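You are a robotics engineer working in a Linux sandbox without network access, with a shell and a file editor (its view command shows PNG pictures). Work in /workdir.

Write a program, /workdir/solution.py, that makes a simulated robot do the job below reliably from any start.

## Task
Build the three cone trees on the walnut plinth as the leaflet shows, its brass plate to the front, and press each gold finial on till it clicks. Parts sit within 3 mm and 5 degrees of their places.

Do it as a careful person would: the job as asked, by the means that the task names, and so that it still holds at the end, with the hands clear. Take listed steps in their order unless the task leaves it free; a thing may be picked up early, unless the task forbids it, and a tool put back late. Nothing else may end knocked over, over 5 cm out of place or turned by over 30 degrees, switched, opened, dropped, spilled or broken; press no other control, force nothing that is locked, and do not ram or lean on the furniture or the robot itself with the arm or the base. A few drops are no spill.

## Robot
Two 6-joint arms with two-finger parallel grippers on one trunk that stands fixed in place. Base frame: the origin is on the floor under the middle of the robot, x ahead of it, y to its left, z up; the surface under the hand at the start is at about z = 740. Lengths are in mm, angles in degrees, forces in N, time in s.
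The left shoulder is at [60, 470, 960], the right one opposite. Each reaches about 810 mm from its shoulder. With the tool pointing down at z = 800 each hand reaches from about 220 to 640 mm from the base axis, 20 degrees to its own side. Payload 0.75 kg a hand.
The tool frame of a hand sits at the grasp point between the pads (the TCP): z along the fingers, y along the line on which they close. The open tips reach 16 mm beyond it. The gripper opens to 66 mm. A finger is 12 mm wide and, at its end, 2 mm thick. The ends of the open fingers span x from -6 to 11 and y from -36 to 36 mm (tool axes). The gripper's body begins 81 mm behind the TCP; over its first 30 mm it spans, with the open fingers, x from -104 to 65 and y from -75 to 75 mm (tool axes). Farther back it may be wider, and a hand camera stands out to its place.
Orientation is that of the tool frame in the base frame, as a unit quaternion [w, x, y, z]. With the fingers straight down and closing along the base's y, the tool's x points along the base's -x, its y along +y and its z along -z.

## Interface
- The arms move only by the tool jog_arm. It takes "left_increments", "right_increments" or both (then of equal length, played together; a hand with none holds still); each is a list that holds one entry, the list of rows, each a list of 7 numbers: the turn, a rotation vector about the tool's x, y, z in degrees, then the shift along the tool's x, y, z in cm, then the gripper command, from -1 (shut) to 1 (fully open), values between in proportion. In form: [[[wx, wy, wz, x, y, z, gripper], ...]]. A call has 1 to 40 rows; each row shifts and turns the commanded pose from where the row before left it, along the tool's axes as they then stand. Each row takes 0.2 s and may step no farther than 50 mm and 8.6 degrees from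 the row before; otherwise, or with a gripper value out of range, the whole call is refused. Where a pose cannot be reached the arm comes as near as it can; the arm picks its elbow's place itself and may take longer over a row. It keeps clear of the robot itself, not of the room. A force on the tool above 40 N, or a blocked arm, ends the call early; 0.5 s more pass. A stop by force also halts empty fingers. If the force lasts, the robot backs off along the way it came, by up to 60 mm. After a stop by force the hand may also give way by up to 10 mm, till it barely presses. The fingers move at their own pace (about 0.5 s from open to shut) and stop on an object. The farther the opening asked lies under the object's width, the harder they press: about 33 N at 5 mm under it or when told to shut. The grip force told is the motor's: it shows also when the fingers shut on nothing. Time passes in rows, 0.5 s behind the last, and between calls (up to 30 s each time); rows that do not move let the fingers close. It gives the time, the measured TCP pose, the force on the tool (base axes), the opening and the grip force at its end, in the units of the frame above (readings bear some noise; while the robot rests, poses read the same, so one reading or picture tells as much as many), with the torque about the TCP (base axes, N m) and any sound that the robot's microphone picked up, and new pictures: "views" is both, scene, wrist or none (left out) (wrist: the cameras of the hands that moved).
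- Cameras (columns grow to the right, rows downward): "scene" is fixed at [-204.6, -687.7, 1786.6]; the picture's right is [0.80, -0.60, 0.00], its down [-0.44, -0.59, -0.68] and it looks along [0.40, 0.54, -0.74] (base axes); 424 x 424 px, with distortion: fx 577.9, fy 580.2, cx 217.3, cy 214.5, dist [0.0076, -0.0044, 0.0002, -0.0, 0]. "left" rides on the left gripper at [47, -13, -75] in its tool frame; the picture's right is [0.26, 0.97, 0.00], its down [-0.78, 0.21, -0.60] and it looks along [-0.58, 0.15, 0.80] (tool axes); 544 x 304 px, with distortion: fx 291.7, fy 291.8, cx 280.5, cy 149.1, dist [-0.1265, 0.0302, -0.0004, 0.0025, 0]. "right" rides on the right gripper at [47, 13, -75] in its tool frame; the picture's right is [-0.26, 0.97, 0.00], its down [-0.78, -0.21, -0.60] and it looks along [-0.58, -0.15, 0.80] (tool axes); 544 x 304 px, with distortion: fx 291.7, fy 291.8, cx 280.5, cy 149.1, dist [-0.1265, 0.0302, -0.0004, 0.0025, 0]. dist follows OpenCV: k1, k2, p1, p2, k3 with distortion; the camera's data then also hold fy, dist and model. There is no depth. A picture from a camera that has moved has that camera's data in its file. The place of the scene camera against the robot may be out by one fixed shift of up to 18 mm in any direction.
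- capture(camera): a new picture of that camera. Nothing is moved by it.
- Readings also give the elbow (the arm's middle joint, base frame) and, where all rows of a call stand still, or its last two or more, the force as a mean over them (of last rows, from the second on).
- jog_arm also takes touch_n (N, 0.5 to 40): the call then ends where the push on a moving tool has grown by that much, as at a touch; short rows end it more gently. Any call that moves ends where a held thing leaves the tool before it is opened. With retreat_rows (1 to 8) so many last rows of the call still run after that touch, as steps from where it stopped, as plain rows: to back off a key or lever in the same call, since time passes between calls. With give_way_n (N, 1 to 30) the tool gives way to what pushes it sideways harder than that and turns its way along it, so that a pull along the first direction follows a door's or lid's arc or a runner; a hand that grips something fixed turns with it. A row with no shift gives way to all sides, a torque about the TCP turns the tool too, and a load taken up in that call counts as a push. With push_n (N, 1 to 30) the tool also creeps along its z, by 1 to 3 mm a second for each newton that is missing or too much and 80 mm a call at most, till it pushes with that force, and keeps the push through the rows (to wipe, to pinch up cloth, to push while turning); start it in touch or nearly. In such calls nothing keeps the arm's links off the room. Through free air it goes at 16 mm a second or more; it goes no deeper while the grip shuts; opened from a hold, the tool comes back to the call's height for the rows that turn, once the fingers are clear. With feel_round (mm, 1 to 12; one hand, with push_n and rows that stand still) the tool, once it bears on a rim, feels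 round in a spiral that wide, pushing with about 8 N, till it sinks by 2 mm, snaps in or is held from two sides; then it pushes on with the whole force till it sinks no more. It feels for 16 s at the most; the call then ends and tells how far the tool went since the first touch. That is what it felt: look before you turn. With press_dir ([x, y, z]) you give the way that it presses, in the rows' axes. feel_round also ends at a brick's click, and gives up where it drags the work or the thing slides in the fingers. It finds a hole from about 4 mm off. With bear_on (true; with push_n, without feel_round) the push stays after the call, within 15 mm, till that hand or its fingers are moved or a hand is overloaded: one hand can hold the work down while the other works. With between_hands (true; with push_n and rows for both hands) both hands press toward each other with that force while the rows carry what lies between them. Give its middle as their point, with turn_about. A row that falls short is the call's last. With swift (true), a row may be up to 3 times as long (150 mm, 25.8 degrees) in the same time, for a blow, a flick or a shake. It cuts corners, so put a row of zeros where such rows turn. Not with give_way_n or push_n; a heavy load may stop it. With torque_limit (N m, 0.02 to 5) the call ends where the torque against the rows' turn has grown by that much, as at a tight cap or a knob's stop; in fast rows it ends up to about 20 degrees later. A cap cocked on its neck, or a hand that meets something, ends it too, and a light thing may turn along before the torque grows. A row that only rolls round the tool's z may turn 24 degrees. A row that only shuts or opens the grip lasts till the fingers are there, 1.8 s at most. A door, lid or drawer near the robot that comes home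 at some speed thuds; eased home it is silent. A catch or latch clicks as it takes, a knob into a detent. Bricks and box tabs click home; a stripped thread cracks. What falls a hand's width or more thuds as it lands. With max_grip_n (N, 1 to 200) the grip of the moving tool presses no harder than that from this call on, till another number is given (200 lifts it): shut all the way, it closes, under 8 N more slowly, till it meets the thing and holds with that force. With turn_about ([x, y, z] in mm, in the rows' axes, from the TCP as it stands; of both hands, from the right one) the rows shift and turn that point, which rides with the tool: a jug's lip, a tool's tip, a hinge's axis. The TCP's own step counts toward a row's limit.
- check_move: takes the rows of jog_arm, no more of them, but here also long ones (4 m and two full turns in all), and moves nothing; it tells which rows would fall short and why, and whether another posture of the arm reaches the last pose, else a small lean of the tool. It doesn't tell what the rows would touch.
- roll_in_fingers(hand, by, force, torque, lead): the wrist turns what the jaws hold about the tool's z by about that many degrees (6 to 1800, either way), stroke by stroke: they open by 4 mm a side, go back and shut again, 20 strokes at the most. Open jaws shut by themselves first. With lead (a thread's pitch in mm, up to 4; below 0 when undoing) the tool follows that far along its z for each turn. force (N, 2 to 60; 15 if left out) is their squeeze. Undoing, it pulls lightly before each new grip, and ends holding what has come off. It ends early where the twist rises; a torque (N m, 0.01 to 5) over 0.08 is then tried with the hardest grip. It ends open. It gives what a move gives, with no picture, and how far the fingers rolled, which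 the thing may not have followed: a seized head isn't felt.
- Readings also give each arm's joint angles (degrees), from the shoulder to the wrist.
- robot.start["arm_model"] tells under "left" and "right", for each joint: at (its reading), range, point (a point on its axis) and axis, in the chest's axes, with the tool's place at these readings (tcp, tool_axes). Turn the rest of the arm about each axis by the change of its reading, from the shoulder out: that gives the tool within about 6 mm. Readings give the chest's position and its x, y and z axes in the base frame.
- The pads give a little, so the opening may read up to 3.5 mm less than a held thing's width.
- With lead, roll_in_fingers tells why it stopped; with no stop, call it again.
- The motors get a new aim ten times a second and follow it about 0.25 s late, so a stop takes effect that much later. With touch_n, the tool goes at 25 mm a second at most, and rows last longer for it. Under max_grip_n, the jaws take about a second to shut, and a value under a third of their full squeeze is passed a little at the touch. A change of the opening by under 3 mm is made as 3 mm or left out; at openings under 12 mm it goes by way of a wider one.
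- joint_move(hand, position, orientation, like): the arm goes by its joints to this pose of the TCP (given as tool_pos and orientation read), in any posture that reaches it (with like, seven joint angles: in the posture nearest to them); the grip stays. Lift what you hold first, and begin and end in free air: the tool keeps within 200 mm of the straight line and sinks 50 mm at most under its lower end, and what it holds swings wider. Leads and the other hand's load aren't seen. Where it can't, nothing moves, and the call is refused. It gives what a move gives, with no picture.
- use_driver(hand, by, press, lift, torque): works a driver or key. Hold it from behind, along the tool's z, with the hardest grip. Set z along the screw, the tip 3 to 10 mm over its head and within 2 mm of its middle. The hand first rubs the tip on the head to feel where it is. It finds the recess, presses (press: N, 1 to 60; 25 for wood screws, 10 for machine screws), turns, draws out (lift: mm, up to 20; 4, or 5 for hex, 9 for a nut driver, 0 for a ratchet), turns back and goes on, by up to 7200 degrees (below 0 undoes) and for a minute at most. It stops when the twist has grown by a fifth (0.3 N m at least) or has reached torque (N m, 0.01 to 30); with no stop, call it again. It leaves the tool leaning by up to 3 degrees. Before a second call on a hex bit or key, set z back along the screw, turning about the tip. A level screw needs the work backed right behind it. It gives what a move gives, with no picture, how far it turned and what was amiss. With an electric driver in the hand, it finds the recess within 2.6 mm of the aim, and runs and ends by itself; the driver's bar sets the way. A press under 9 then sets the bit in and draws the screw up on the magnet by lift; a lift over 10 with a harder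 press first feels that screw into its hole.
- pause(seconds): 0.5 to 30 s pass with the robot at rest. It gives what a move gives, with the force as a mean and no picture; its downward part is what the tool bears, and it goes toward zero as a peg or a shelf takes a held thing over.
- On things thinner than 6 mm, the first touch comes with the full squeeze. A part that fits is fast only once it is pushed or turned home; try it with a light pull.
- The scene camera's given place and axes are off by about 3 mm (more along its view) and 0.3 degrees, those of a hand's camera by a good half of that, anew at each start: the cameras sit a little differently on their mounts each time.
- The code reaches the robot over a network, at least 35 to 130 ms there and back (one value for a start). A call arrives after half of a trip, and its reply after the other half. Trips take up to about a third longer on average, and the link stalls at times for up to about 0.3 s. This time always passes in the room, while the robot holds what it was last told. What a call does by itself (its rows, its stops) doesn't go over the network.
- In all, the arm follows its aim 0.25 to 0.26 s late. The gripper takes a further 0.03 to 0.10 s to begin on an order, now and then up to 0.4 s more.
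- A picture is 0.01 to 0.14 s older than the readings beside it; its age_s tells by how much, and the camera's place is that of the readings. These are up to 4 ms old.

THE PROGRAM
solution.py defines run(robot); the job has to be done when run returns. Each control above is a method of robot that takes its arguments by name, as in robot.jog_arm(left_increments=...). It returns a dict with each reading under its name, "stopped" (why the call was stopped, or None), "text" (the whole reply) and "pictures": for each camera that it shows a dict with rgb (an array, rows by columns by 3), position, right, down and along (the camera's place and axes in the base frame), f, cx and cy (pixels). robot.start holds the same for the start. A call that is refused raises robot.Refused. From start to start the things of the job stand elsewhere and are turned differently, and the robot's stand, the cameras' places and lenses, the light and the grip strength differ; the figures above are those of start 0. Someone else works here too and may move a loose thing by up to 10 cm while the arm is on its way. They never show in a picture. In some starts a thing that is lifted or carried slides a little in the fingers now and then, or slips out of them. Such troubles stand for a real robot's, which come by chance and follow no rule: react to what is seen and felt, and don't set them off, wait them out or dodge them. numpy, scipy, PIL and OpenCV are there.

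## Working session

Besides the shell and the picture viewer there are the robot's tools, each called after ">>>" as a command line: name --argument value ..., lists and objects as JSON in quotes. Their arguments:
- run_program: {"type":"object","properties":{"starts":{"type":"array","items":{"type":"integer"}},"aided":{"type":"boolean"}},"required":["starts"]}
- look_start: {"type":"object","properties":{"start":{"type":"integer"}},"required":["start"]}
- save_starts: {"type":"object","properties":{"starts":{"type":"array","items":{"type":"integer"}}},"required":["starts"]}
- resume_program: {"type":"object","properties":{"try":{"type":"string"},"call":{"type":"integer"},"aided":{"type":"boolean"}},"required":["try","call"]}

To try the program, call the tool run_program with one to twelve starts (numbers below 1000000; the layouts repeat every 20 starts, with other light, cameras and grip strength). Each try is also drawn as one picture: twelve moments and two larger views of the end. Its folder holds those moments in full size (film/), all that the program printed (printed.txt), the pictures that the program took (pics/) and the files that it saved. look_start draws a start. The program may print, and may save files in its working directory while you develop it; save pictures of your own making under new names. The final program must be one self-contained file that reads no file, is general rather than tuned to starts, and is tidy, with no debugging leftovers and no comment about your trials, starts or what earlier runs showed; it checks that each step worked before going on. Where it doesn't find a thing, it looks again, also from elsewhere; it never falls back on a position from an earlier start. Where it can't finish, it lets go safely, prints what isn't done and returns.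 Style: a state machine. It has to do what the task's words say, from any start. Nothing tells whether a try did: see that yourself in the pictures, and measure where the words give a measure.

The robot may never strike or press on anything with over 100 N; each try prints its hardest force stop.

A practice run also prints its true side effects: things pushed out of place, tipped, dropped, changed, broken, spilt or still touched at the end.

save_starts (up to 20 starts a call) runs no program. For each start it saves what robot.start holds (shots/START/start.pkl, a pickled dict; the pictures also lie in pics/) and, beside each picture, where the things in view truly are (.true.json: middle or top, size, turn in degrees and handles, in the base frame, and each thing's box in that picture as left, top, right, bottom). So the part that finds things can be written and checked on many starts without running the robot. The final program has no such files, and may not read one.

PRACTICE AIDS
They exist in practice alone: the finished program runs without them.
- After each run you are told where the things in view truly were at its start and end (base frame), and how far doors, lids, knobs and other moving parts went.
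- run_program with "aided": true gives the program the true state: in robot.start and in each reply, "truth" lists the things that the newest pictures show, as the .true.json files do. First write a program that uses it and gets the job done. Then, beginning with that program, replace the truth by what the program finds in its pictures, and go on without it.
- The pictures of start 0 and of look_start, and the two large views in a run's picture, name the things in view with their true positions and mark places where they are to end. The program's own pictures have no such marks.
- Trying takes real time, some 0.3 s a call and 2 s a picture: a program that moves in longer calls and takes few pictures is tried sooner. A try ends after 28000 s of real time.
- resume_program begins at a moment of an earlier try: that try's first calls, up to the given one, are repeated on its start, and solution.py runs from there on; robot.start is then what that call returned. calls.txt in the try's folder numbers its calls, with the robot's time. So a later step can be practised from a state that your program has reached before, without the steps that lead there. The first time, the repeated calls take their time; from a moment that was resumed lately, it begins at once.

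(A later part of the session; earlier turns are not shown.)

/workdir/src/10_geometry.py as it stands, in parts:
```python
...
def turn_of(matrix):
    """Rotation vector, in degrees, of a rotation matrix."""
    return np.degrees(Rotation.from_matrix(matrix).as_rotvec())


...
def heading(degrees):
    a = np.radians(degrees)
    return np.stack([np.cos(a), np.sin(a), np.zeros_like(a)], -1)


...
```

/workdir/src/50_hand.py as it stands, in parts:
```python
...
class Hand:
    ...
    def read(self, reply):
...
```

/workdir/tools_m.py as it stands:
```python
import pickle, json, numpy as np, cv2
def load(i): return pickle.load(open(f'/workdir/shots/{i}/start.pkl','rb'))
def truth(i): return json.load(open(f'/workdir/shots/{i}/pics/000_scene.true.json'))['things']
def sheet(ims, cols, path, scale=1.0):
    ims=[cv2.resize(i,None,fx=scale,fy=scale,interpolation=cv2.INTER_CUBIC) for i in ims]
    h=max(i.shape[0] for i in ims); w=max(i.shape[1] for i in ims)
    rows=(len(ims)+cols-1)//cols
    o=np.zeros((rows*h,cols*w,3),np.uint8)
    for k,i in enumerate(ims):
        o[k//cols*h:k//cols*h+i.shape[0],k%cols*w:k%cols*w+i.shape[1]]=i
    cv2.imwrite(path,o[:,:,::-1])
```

```bash
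cd /workdir && cat dev/an3.py dev/e11.py dev/e12.py; ls start0/pics shots/0 shots/0/pics; cat shots/0/pics/000_scene.true.json | head -c 2500
```

```text
from an1 import *
def chain(h,q):
    s=SIDE[h]; ax=[];pt=[]
    S=np.array([60,-470*s,960.]); ax.append(np.array([0,0,s*1.])); pt.append(S)
    R=Rz(s*q[0]); ax.append(R[:,1]); pt.append(S)
    R=R@Ry(q[1]); E=S+R@[59.55,0,300]; ax.append(R[:,1]); pt.append(E)
    R=R@Ry(q[2]); W=E+R@[0,0,300]; ax.append(s*R[:,2]); pt.append(W)
    R=R@Rz(s*q[3]); ax.append(R[:,1]); pt.append(W)
    R=R@Ry(q[4]); ax.append(s*R[:,2]); pt.append(W); R=R@Rz(s*q[5])
    T=W+R@[0,0,199.7]
    ax=np.array(ax);pt=np.array(pt)
    masses=[(2,.8,S+.7*(E-S)),(3,.32,E+.35*(W-E)),(4,.41,E+.85*(W-E)),(5,.12,W+R@[0,0,45]),(6,.65,W+R@[-25,0,105])]
    tau=np.array([sum(m*9.81*np.dot(ax[j],np.cross((c-pt[j])/1000,[0,0,-1])) for k,m,c in masses if k>j) for j in range(6)])
    return ax,pt,tau,R,T
def fit(obs,h,use,verbose=False):
    obs=[b for b in obs if b['h']==h]
    for b in obs:
        q=np.delete(b['q'],2); b['q6']=q; b['ch']=chain(h,q); b['dir']=np.sign(q-np.delete(b['prev'],2))
        qc=ik(h,b['cmd'][1],b['cmd'][2]); b['lag']=qc-q
    blocks={'off':[3]*6,'cam':[.2]*3+[2]*3,'grav':[1]*6,'dir':[.3]*6,'base':[1]*3+[5]*3,'tool':[2]*3+[5]*3,'sgn':[.5]*6,'lag':[.5]*6,'gain':[1]*6,'sin':[1]*12,'len':[3]*3,'f':[.01,3,3]}
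    sig=np.concatenate([blocks[u] for u in use]); idx={};n=0
    for u in use: idx[u]=slice(n,n+len(blocks[u])); n+=len(blocks[u])
    def f(v):
        g=lambda u: v[idx[u]] if u in idx else np.zeros(len(blocks[u])); o=[]
        for b in obs:
            ax,pt,tau,R0,T0=b['ch']; qr=np.radians(b['q6'])
            dq=g('off')+g('grav')*tau+g('dir')*b['dir']+g('sgn')*np.tanh(tau/.05)+g('lag')*b['lag']+g('gain')*qr+g('sin')[:6]*np.sin(qr)+g('sin')[6:]*np.cos(qr)
            R,T=fk(h,b['q6']+dq); T=T+(b['pt']-T0)
            T=T+g('len')[0]*(pt[2]-pt[1])/306+g('len')[1]*(pt[3]-pt[2])/300
            T=T+R@g('tool')[3:]; R=R@rv(g('tool')[:3])
            B=rv(g('base')[:3]); R=B@R; T=pt[0]+B@(T-pt[0])+g('base')[3:]
            Rc=R@R0.T@b['R']@rv(g('cam')[:3]); C=T+R@(R0.T@(b['C']-b['pt'])+g('cam')[3:])
            P=np.array([x[0] for x in b['o']]); U=np.array([x[1] for x in b['o']])
            p=dict(b['p']); p['f']*=1+g('f')[0]; p['fy']*=1+g('f')[0]; p['cx']+=g('f')[1]; p['cy']+=g('f')[2]
            o.append((proj(p,Rc,C,P)-U).ravel())
        return np.r_[np.concatenate(o)/.4,v/sig]
    s=least_squares(f,np.zeros(n),loss='soft_l1',max_nfev=30); r=s.fun[:-n]*.4
    print(h[0],'+'.join(use),'n',len(r),'mad %.2f p90 %.2f cost %.0f'%(1.48*np.median(abs(r)),np.percentile(abs(r),90),s.cost))
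    if verbose: print('   ',*[f'{u}{s.x[idx[u]]}' for u in use])
if __name__=='__main__':
  for st in (0,6):
    obs=pickle.load(open(f'/workdir/tmp/obs{st}.pkl','rb'))
    for h in ('left','right'):
        fit(obs,h,['off','cam'],True)
        for e in (['grav'],['dir'],['base'],['tool'],['lag'],['gain'],['grav','sgn'],['grav','dir']): fit(obs,h,['off','cam']+e,e[0]=='grav')
def run(robot):
    H=hands(robot); r=H['right']; l=H['left']; rng=np.random.default_rng(1)
    go(l,-80,20,[350,130,950]); hole=np.array([355,-115,774.])
    g=Hold(r,5,35,[490,-10,746],50,5,30,back=45,up=50); tr(robot,'short rod','right'); g.over(5,35,hole+[0,0,30])
    for k in range(8):
        if g.peck(hole): break
    else: return
    for d in (10,15,19,22,25,28):
        g.to(hole-[0,0,d],step=3,pressing=True); log('  push',d,g.at()-hole,r.force,extra(r))
    tr(robot,'short rod','left')
    if (g.at()-hole)[2]>-14: return
    g.to(g.at()); r.set_opening(30); r.slide(g.R,r.pose()[1]+[-45,0,20]); tr(robot,'short rod','left'); r.slide(g.R,r.pose()[1]+[0,0,150])
    top=hole+[0,0,(g.h and 151.5)-22]
    g=Hold(r,105,35,[246,-101,746],24,5,55); tr(robot,'spool','right'); assert r.opening>20; g.over(5,35,top+[0,0,30]); robot.capture(camera='right')
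    g.peck(top,7); robot.capture(camera='right'); robot.capture(camera='left')
    for k in range(8):
        for d in (10,13,16,19):
            g.to(top-[0,0,d],step=3,pressing=d>13); log('  push',d,g.at()-top,r.force,extra(r))
        if (g.at()-top)[2]<-16: break
        g.to(top-[0,0,5])
    else: return
    for z in np.arange(top[2]-30,774,-15).tolist()+[776,773]:
        g.to([*hole[:2],z],step=5); log('  down',z,g.at()-hole,r.force,extra(r)); assert g.at()[2]<z+5
    r.set_opening(55); r.slide(g.R,r.pose()[1]+[-45,0,20]); tr(robot,'spool','left'); tr(robot,'short rod','right'); r.slide(g.R,r.pose()[1]+[0,0,150]); go(r,0,0,[300,-350,1000])
    g=Hold(l,-80,35,[392,371,746],15,10,40); tr(robot,'small disc','left'); assert l.opening>15; g.over(-32,35,top+[0,0,30]); robot.capture(camera='left')
    g.peck(top,7); robot.capture(camera='left')
    for k in range(8):
        for d in (10,13,16,19):
            g.to(top-[0,0,d],step=3,pressing=d>13); log('  push',d,g.at()-top,l.force,extra(l))
        if (g.at()-top)[2]<-16: break
        g.to(top-[0,0,5])
    else: return
    for z in np.arange(top[2]-30,808,-15).tolist()+[810,807]:
        g.to([*hole[:2],z],step=5); log('  down',z,g.at()-hole,l.force,extra(l)); assert g.at()[2]<z+5
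    l.set_opening(40); l.slide(g.R,l.pose()[1]+[-45,20,20]); tr(robot,'disc','left'); tr(robot,'short rod','left'); l.slide(g.R,l.pose()[1]+[0,0,150]); go(l,-80,20,[350,130,950])
def run(robot):
    H=hands(robot); r=H['right']; l=H['left']; rng=np.random.default_rng(1)
    go(l,-50,30,[370,150,980])
    g=Hold(r,-15,35,[355,-380,746],11,9,45,up=60); tr(robot,'finial','right'); assert r.opening>15
    top=np.array([490,-10,897.5]); g.over(15,35,top+[0,0,60]); robot.capture(camera='right')
    for k in range(6):
        if g.peck(top,5): break
    else: return
    robot.capture(camera='right'); robot.capture(camera='left')
    for d in range(7,36,2):
        g.to(top-[0,0,d],step=3,pressing=True); log('  push',d,g.at()-top,r.force,extra(r))
        if 'click' in r.reply['text'] or r.force[2]>32: break
    robot.capture(camera='right'); tr(robot,'finial','left')
    g.to(g.at()); r.set_opening(45); r.slide(g.R,r.pose()[1]+[-30,0,40]); tr(robot,'finial','right'); tr(robot,'short rod','left'); r.slide(g.R,r.pose()[1]+[0,0,60])
    g=Hold(r,-10,35,[347,-242,746],80,8,50,grip=12,up=60); tr(robot,'striped','right'); robot.pause(seconds=10); tr(robot,'striped','right'); st(r,'held')
    top=np.array([490,-80,917.5]); g.over(20,35,top+[0,0,25]); tr(robot,'striped','left')
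    for z in np.arange(top[2]-10,770,-12):
        g.to([*top[:2],z],step=5); log('  down',z,g.at()-[*top[:2],z],r.force,extra(r))
        if g.at()[2]>z+5: break
    tr(robot,'striped','left'); robot.capture(camera='right')
    g.to(g.at()); r.set_opening(50); r.slide(g.R,r.pose()[1]+[-50,-15,20]); tr(robot,'striped','right'); r.slide(g.R,r.pose()[1]+[0,0,120])
    g=Hold(l,0,10,[484,386,746],11,9,66,grip=12,up=60); tr(robot,'collar','left'); robot.pause(seconds=10); tr(robot,'collar','left'); st(l,'held')
shots/0:
pics
start.pkl

shots/0/pics:
000_left.json
000_left.png
000_left.true.json
000_right.json
000_right.png
000_right.true.json
000_scene.json
000_scene.png
000_scene.true.json

start0/pics:
000_left.json
000_left.png
000_right.json
000_right.png
000_scene.json
000_scene.png
{"time_s": 0.0, "things": [{"name": "medium rod", "centre": [490.0, -80.0, 832.0], "size": [10.0, 10.0, 172.0], "yaw": -90.0, "tilt": 0, "foot_top_z": [746.0, 917.0], "box": [303, 176, 310, 205]}, {"name": "wooden spool", "centre": [259.0, 13.0, 763.0], "size": [34.0, 34.0, 34.0], "yaw": -100.0, "tilt": 0, "foot_top_z": [746.0, 780.0], "box": [191, 235, 207, 256]}, {"name": "medium disc", "centre": [240.0, 235.0, 756.0], "size": [69.0, 69.0, 20.0], "yaw": -90.0, "tilt": 0, "foot_top_z": [746.0, 766.0], "box": [128, 188, 155, 209]}, {"name": "striped tree cone", "centre": [347.0, -242.0, 796.0], "size": [65.0, 65.0, 100.0], "yaw": -167.0, "tilt": 0, "foot_top_z": [746.0, 846.0], "box": [298, 274, 318, 319]}, {"name": "daisy collar", "centre": [484.0, 386.0, 756.0], "size": [53.0, 53.0, 20.0], "yaw": -136.0, "tilt": 0, "foot_top_z": [746.0, 766.0], "box": [178, 120, 196, 135]}, {"name": "wooden spool", "centre": [538.0, 3.0, 763.0], "size": [34.0, 34.0, 34.0], "yaw": 129.0, "tilt": 0, "foot_top_z":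 [746.0, 780.0], "box": [286, 185, 300, 200]}, {"name": "large disc", "centre": [481.0, 213.0, 756.0], "size": [79.0, 79.0, 20.0], "yaw": -5.0, "tilt": 0, "foot_top_z": [746.0, 766.0], "box": [208, 154, 238, 175]}, {"name": "paisley tree cone", "centre": [474.0, -256.0, 806.0], "size": [75.0, 75.0, 120.0], "yaw": -156.0, "tilt": 0, "foot_top_z": [746.0, 866.0], "box": [332, 242, 367, 294]}, {"name": "daisy collar", "centre": [271.0, 354.0, 756.0], "size": [53.0, 53.0, 20.0], "yaw": -15.0, "tilt": 0, "foot_top_z": [746.0, 766.0], "box": [118, 157, 137, 174]}, {"name": "short rod", "centre": [490.0, -10.0, 822.0], "size": [10.0, 10.0, 152.0], "yaw": -90.0, "tilt": 0, "foot_top_z": [746.0, 897.0], "box": [282, 165, 288, 190]}, {"name": "wooden spool", "centre": [246.0, -101.0, 763.0], "size": [34.0, 34.0, 34.0], "yaw": 162.0, "tilt": 0, "foot_top_z": [746.0, 780.0], "box": [216, 269, 232, 292]}, {"name": "small disc", "centre": [392.0, 371.0, 756.0], "size": [59.0, 59.0, 20.0], "yaw": 144.0, "tilt": 0, "foot_top_z": [746.0, 766.0], "box": [152, 138, 173, 153]}, {"name": "brocade tree cone", "centre": [240.0, -265.0, 786.0], "size": [55.0, 55.0, 80.0], "yaw": 50.0, "tilt": 0, "foot_top_z": [746.0, 826.0], "box": [257, 328, 263, 349]}, {"name": "daisy collar", "centre": [288.0, 438.0, 756.0], "size": [53.0, 53.0, 20.0], "yaw": -47.0, "tilt": 0, "foot_top_z": [746.0, 766.0], "box": [107, 138, 126, 155]}, {"name": "gold finial", "centre": [436.0, -368.0, 757.0], "size": [
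```

```bash
cd /workdir && cat > dev/sv.py <<'E'
import pickle,sys
sys.path.insert(0,'/workdir')
from tools_m import sheet
st=int(sys.argv[1]); L=pickle.load(open(f'/workdir/runs/017_start{st}/out.pkl','rb'))
sheet([r['pictures'][h]['rgb'] for h,r in L if h=='left'],3,'/workdir/tmp/a.png',1)
sheet([r['pictures'][h]['rgb'] for h,r in L if h=='right'],3,'/workdir/tmp/b.png',1)
print(L[0][1].keys()); print(L[0][1]['pictures']['left'].keys()); print(L[-1][1]['t'])
E
python3 dev/sv.py 21; cat runs/017_start21/pics/006_left.json
```

```text
dict_keys(['stopped', 'text', 'taken', 'truth', 'pictures'])
dict_keys(['position', 'right', 'down', 'along', 'f', 'cx', 'cy', 'fy', 'dist', 'model', 'age_s', 'rgb'])
{"position": [202.4, 463.7, 1119.6], "right": [-0.0775, 0.9963, 0.039], "down": [0.8901, 0.0514, 0.4529], "along": [0.4492, 0.0699, -0.8907], "f": 291.7, "cx": 280.5, "cy": 149.1, "fy": 291.8, "dist": [-0.1265, 0.0302, -0.0004, 0.0025, 0], "model": "radial", "age_s": 0.024}Traceback (most recent call last):
  File "/workdir/dev/sv.py", line 7, in <module>
    print(L[0][1].keys()); print(L[0][1]['pictures']['left'].keys()); print(L[-1][1]['t'])
                                                                            ~~~~~~~~^^^^^
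KeyError: 't'
```

View /workdir/tmp/a.png

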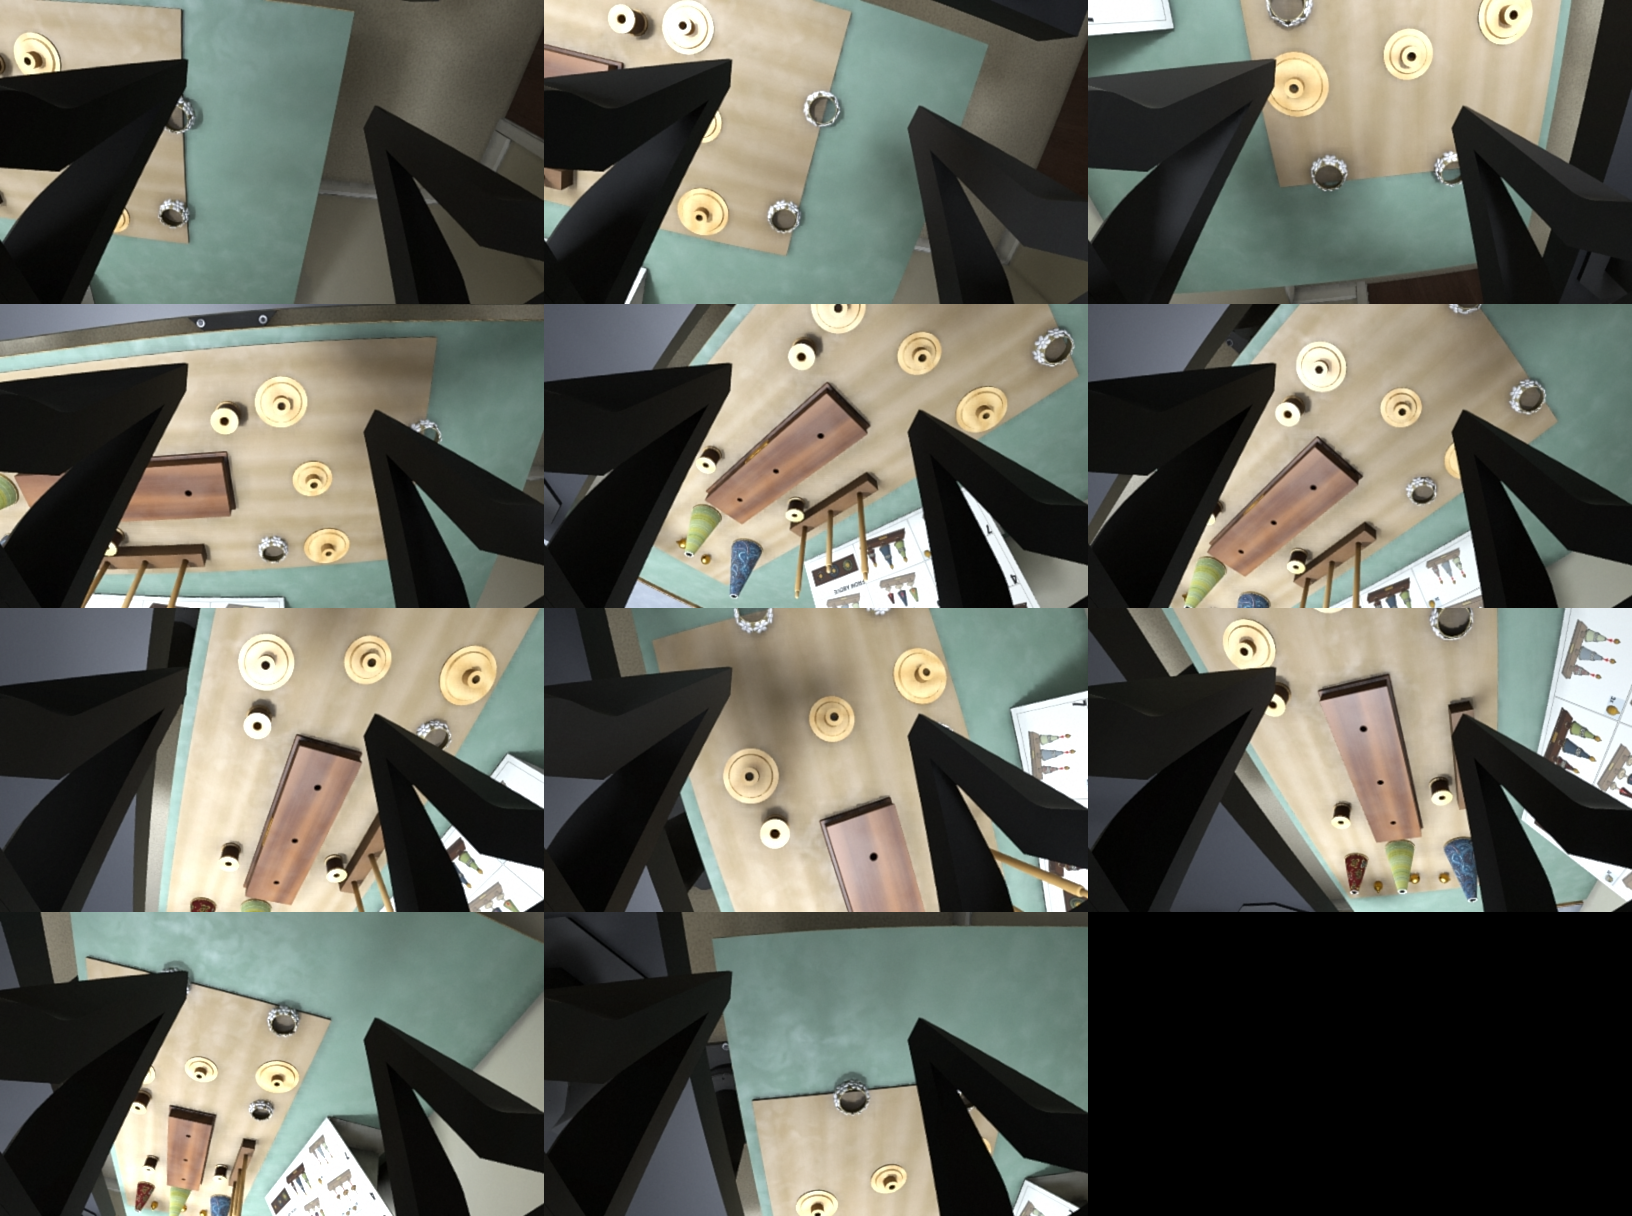

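View /workdir/tmp/b.png

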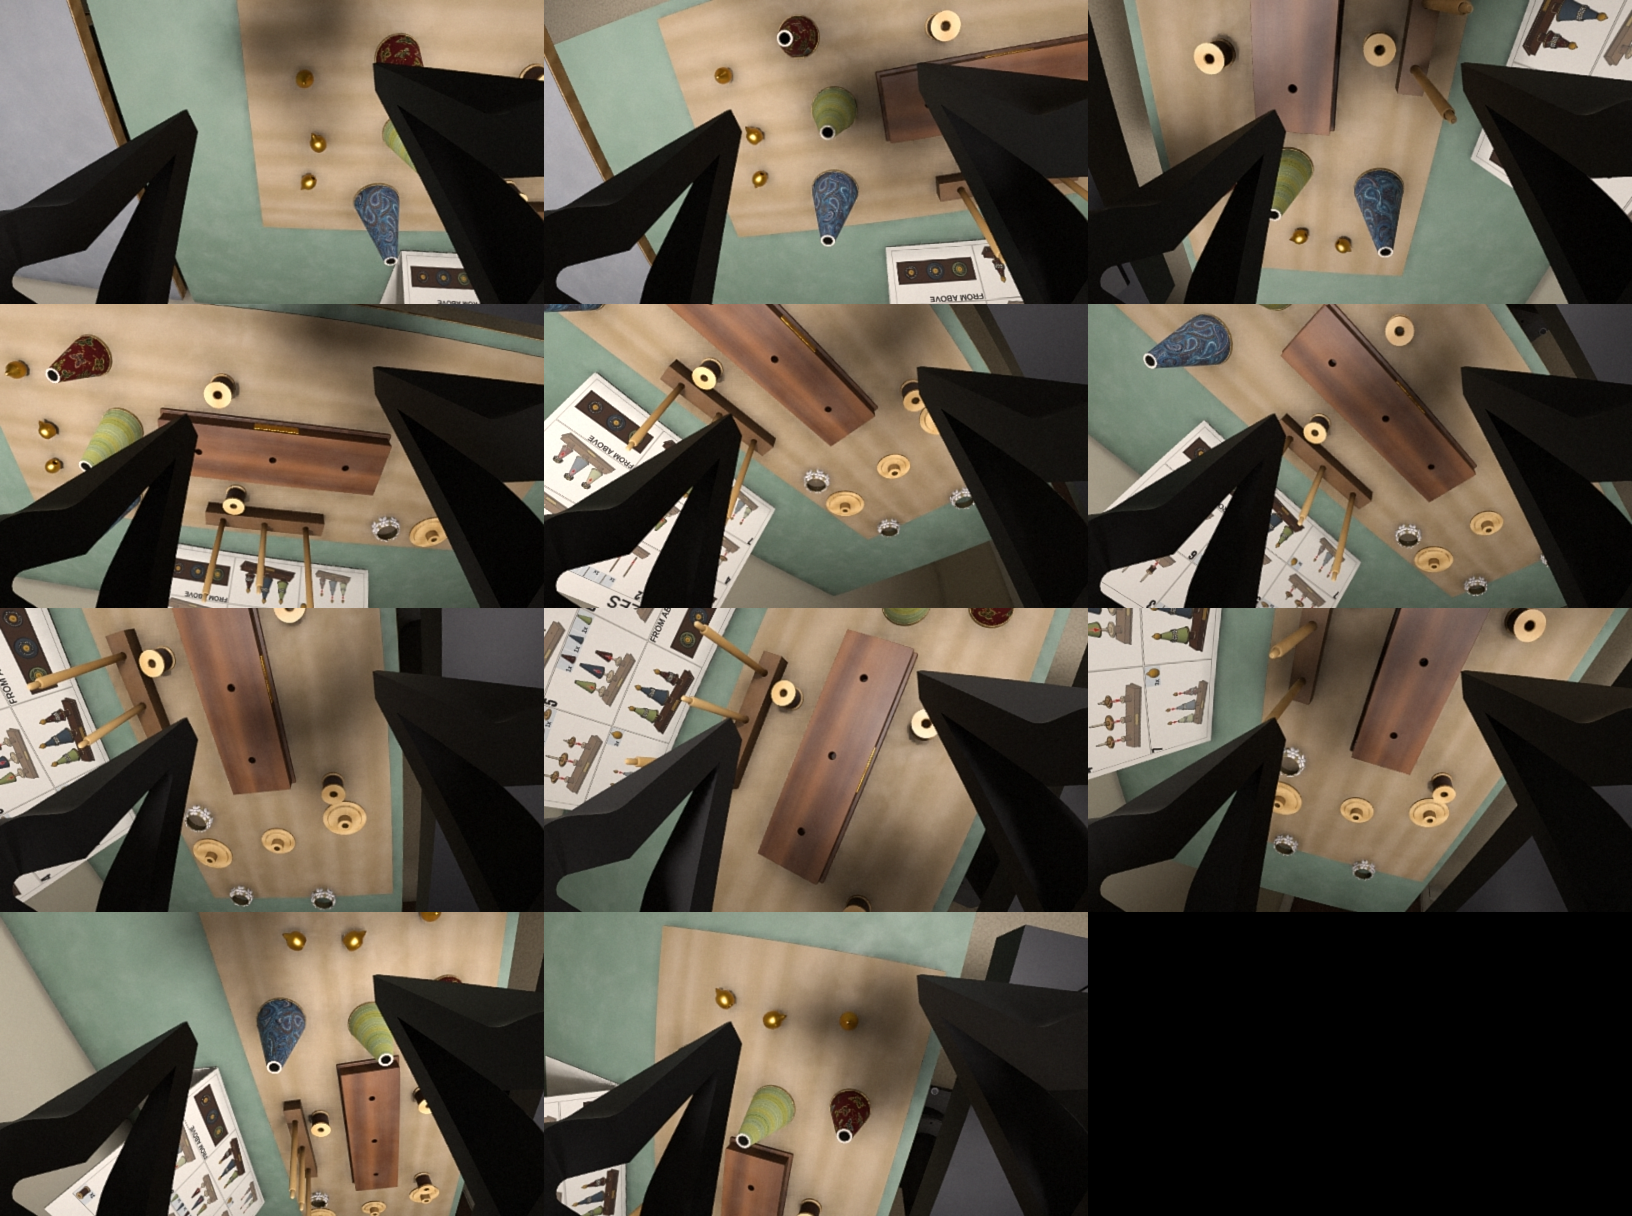

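```bash
cd /workdir
cat > src/42_holes.py <<'E'


# ----------------------------------------------------------------------------- holes

RING = heading(np.arange(0, 360, 11.25))
HOLE_RADIUS = 5.4


def trace_hole(view, grey, uv, area):
    """Fits a level circle's outline to a dark spot; gives its middle and its radius per mm of range."""
    spot = view.eye + view.rays(uv)[0]
    spokes = view.project(view.eye + 300 * (spot - view.eye) + RING) - uv
    gain = np.sqrt(area / np.pi / abs(np.linalg.det(spokes[[0, 8]])))
    steps = np.linspace(0.4, 1.6, 25)
    basis = np.column_stack([np.ones(len(RING)), RING[:, :2]])
    for _ in range(3):
        levels = sample(grey, uv + gain * steps[:, None] * spokes[:, None])
        rise = np.maximum(np.diff(levels, axis=1), 0) ** 3 + 1e-9
        edge = rise @ (steps[1:] + steps[:-1]) / 2 / rise.sum(1)
        fit = np.linalg.lstsq(basis, edge, rcond=None)[0]
        uv, gain = uv + gain * fit[1:] @ spokes[[0, 8]], gain * fit[0]
    dark, light = levels[:, :4].mean(), np.percentile(levels[:, 14:].max(1), 15)
    if np.std(edge - basis @ fit) > 0.085 or dark > 0.62 * light:
        return None
    return uv, gain / 300


def dark_holes(view):
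    """Pixels and angular radii of the round, dark, upward holes in a picture."""
    grey = cv2.GaussianBlur(view.rgb.astype(np.float32).mean(2), (0, 0), 0.6)
    around = cv2.morphologyEx(grey, cv2.MORPH_CLOSE, cv2.getStructuringElement(cv2.MORPH_ELLIPSE, (25, 25)))
    holes = []
    for share in (0.35, 0.5, 0.65):
        _, _, stats, centres = cv2.connectedComponentsWithStats((grey < share * around - 2).astype(np.uint8), 4)
        for (_, _, width, height, area), uv in zip(stats, centres):
            if not (10 < area < 450 and area > 0.55 * width * height and max(width, height) < 2.2 * min(width, height)):
                continue
            if not view.inside(uv, max(width, height)) or view.rays(uv)[0, 2] > -0.5:
                continue
            if any(np.linalg.norm(uv - known) < 4 for known, _ in holes):
                continue
            hole = trace_hole(view, grey, uv, area)
            if hole is not None:
                holes.append(hole)
    return holes
E
cat > dev/lib.py <<'E'
import pickle,glob,sys,time
sys.path.insert(0,'/workdir'); sys.path.insert(0,'/workdir/dev')
for f in sorted(glob.glob('/workdir/src/*.py')): exec(compile(open(f).read(),f,'exec'))
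from tools_m import sheet
np.set_printoptions(precision=2,suppress=True,linewidth=170)
STARTS=(21,23,27,28,29,33,35,38)
def survey(st): return pickle.load(open(f'/workdir/runs/017_start{st}/out.pkl','rb'))
def truths(L):
    T=[]
    for h,r in L:
        for t in r['truth']:
            if not any(t['name']==u['name'] and np.linalg.norm(np.subtract(t['centre'],u['centre']))<5 for u in T): T.append(t)
    return T
def crop(V,P,half,pts,out=460,gain=True,cols=None):
    c=V.project(np.array(P,float)); s=V.focal[0]/((np.array(P)-V.eye)@V.rot)[2]; w=half*s; z=out/(2*w)
    M=np.array([[z,0,out/2-z*c[0]],[0,z,out/2-z*c[1]]]); im=cv2.warpAffine(V.rgb,M,(out,out),flags=cv2.INTER_CUBIC)
    if gain: im=np.clip((im/max(np.percentile(im,97),1))**.8*235,0,255).astype('u1')
    for k,p in enumerate(V.project(pts) if len(pts) else []):
        u=M@[*p,1]
        if abs(u).max()<5000: cv2.circle(im,(int(u[0]*8),int(u[1]*8)),8,(0,255,255) if cols is None else cols[k],-1,cv2.LINE_AA,3)
    return im
E
cat > dev/t1.py <<'E'
exec(open('/workdir/dev/lib.py').read())
L=survey(int(sys.argv[1])); ims=[]
t=time.time()
for h,r in L:
    V=View(r['pictures'][h]); im=V.rgb.copy()
    for uv,a in dark_holes(V):
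        rad=a*np.linalg.norm(V.on_level(uv,774)[0]-V.eye)
        cv2.circle(im,tuple(int(x) for x in uv),9,(255,0,0) if 4<rad<10 else (0,0,255),1); cv2.putText(im,'%.1f'%rad,(int(uv[0])+9,int(uv[1])),0,.4,(255,0,255))
    ims.append(im)
print(time.time()-t)
sheet(ims[3:9]+ims[12:18],3,'/workdir/tmp/a.png')
E
python3 dev/t1.py 27
```

```text
0.6563057899475098
```

View /workdir/tmp/a.png

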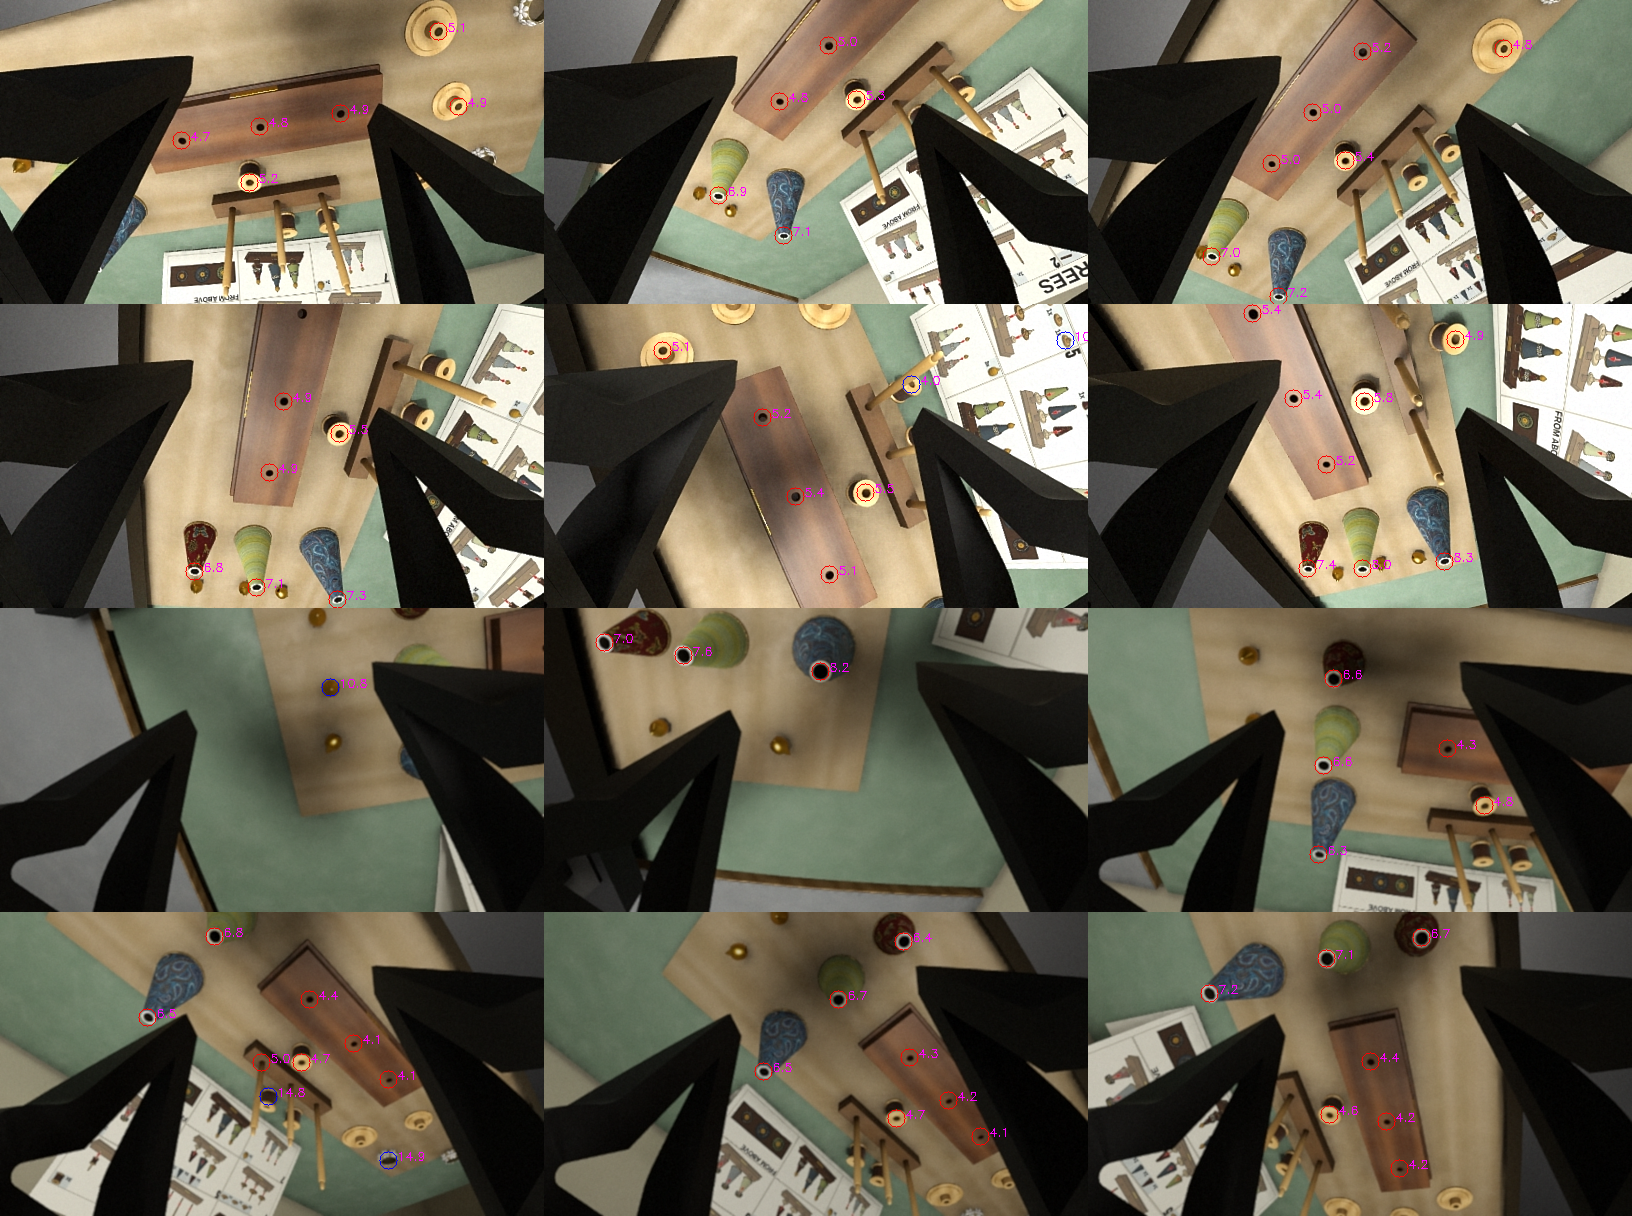

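```bash
cd /workdir && cat > dev/t2.py <<'E'
exec(open('/workdir/dev/lib.py').read())
for st in STARTS:
  L=survey(st)
  for hand in ('left','right'):
    out=[]
    for h,r in L:
        if h!=hand: continue
        V=View(r['pictures'][h]); 
        G=[cv2.GaussianBlur((V.rgb.astype('f4')**g).mean(2),(0,0),.6) for g in (1,1.6,2.2)]
        for uv,a in dark_holes(V):
            d=np.linalg.norm(V.on_level(uv,774)[0]-V.eye)
            ring=sample(V.smooth,uv+RING[:,:2]*a*292*2).mean(0)
            if 3.5<a*d<6 and ring[0]>1.25*ring[1] and d<420:
                o=[trace_hole(V,g,uv,np.pi*(a*292)**2*.8) for g in G]
                if all(x is not None for x in o): out.append([x[1]*d for x in o])
    print(st,hand,len(out),np.median(out,0),V.rgb.mean((0,1)))
E
python3 dev/t2.py
```

```text
21 left 0 nan [84.32 91.49 84.12]
21 right 14 [4.67 4.95 5.13] [99.76 92.93 78.07]
23 left 3 [4.38 4.86 5.13] [83.98 85.56 68.43]
23 right 7 [4.45 4.85 5.15] [106.17  97.56  76.25]
27 left 13 [4.94 5.17 5.3 ] [100.56  96.57  77.62]
27 right 5 [4.42 4.9  5.2 ] [78.88 80.73 65.44]
28 left 3 [4.49 4.91 5.18] [86.38 86.95 72.18]
28 right 8 [4.39 4.89 5.23] [79.39 82.07 67.71]
29 left 12 [4.66 5.1  5.36] [93.87 86.28 67.06]
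29 right 5 [4.91 5.1  5.25] [98.31 98.78 77.89]
33 left 7 [4.63 5.1  5.38] [88.98 86.62 69.11]
33 right 4 [4.67 5.06 5.31] [ 91.55 100.42  88.06]
35 left 12 [5.02 5.2  5.36] [78.09 74.32 55.79]
35 right 8 [5.05 5.37 5.6 ] [74.44 75.07 58.27]
38 left 1 [5.01 5.21 5.3 ] [61.06 65.13 52.81]
38 right 17 [4.59 5.04 5.31] [105.27  99.4   78.56]
numpy/_core/fromnumeric.py:3860: RuntimeWarning: Mean of empty slice.
  return _methods._mean(a, axis=axis, dtype=dtype,
numpy/_core/_methods.py:144: RuntimeWarning: invalid value encountered in scalar divide
  ret = ret.dtype.type(ret / rcount)
```

```bash
cd /workdir && cat > dev/t3.py <<'E'
exec(open('/workdir/dev/lib.py').read())
from tools_m import load
for i in (0,1,2,3,7,12):
    s=load(i)
    for h in ('left','right'):
        w,x,y,z=s[h+'_orientation']; R=Rotation.from_quat([x,y,z,w]).as_matrix(); V=View(s['pictures'][h])
        print(i,h,R.T@(V.eye-s[h+'_tool_pos']),turn_of(R.T@V.rot),V.focal,V.centre,V.dist[:2])
print(s.keys())
E
python3 dev/t3.py; head -c 1200 runs/017_start21/calls.txt
```

```text
0 left [ 46.17 -12.7  -74.04] [-31.22 -23.9   72.46] [291.7 291.8] [280.5 149.1] [-0.13  0.03]
0 right [ 46.55  13.55 -74.76] [-25.62 -33.42 100.79] [291.7 291.8] [280.5 149.1] [-0.13  0.03]
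1 left [ 46.84 -12.86 -74.07] [-31.18 -23.9   72.49] [291.7 291.8] [280.5 149.1] [-0.13  0.03]
1 right [ 46.55  13.15 -74.62] [-25.65 -33.35 100.85] [291.7 291.8] [280.5 149.1] [-0.13  0.03]
2 left [ 46.27 -12.7  -74.09] [-31.14 -23.98  72.37] [291.7 291.8] [280.5 149.1] [-0.13  0.03]
2 right [ 46.7   13.3  -75.04] [-25.72 -33.53 100.72] [291.7 291.8] [280.5 149.1] [-0.13  0.03]
3 left [ 46.49 -12.81 -73.84] [-31.18 -24.11  72.47] [291.7 291.8] [280.5 149.1] [-0.13  0.03]
3 right [ 46.2  13.6 -74.9] [-25.62 -33.52 100.74] [291.7 291.8] [280.5 149.1] [-0.13  0.03]
7 left [ 46.37 -12.6  -74.23] [-31.05 -24.    72.45] [291.7 291.8] [280.5 149.1] [-0.13  0.03]
7 right [ 46.45  13.1  -74.69] [-25.53 -33.41 100.83] [291.7 291.8] [280.5 149.1] [-0.13  0.03]
12 left [ 46.57 -12.7  -74.29] [-31.02 -24.05  72.48] [291.7 291.8] [280.5 149.1] [-0.13  0.03]
12 right [ 46.7   13.4  -74.74] [-25.53 -33.51 100.8 ] [291.7 291.8] [280.5 149.1] [-0.13  0.03]
dict_keys(['stopped', 'text', 't', 'left_tool_pos', 'left_orientation', 'left_force', 'left_torque', 'left_opening', 'left_grasp_force', 'left_joint angles', 'left_elbow', 'right_tool_pos', 'right_orientation', 'right_force', 'right_torque', 'right_opening', 'right_grasp_force', 'right_joint angles', 'right_elbow', 'chest position', 'chest axes', 'pictures', 'arm_model'])
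1 4.6 s jog_arm
2 7.3 s jog_arm
3 8.5 s jog_arm
4 9.2 s jog_arm
5 9.3 s capture
6 11.2 s jog_arm
7 12.0 s jog_arm
8 12.0 s capture
9 15.2 s jog_arm
10 15.9 s jog_arm
11 16.0 s capture
12 19.7 s jog_arm
13 20.5 s jog_arm
14 20.5 s capture
15 22.5 s jog_arm
16 23.2 s jog_arm
17 23.3 s capture
18 24.4 s jog_arm
19 25.2 s jog_arm
20 25.2 s capture
21 26.8 s jog_arm
22 27.5 s jog_arm
23 27.6 s capture
24 29.7 s jog_arm
25 30.5 s jog_arm
26 30.5 s capture
27 32.9 s jog_arm
28 33.6 s jog_arm
29 33.7 s capture
30 36.8 s jog_arm
31 37.6 s jog_arm
32 37.6 s capture
33 39.4 s jog_arm
34 40.1 s jog_arm
35 40.2 s capture
36 44.7 s jog_arm
37 45.9 s jog_arm
38 46.6 s jog_arm
39 46.7 s capture
40 48.6 s jog_arm
41 49.4 s jog_arm
42 49.4 s capture
43 52.4 s jog_arm
44 53.1 s jog_arm
45 53.2 s capture
46 56.7 s jog_arm
47 57.5 s jog_arm
48 57.5 s capture
49 59.5 s jog_arm
50 60.2 s jog_arm
51 60.2 s capture
52 61.4 s jog_arm
53 62.2 s jog_arm
54 62.2 s capture
55 64.0 s jog_arm
56 64.7 s jog_arm
57 64.8 s capture
58 66.9 s jog_arm
59 67.7 s jog_arm
60 67.7 s capture
61 70.0 s jog_arm
62 70.7 s jog_arm
63 70.8 s capture
64 73.9 s jog_arm
65 74.7 s jog_arm
66 74.7 s capture
67 76.5 s jog_arm
68 77.2 
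```

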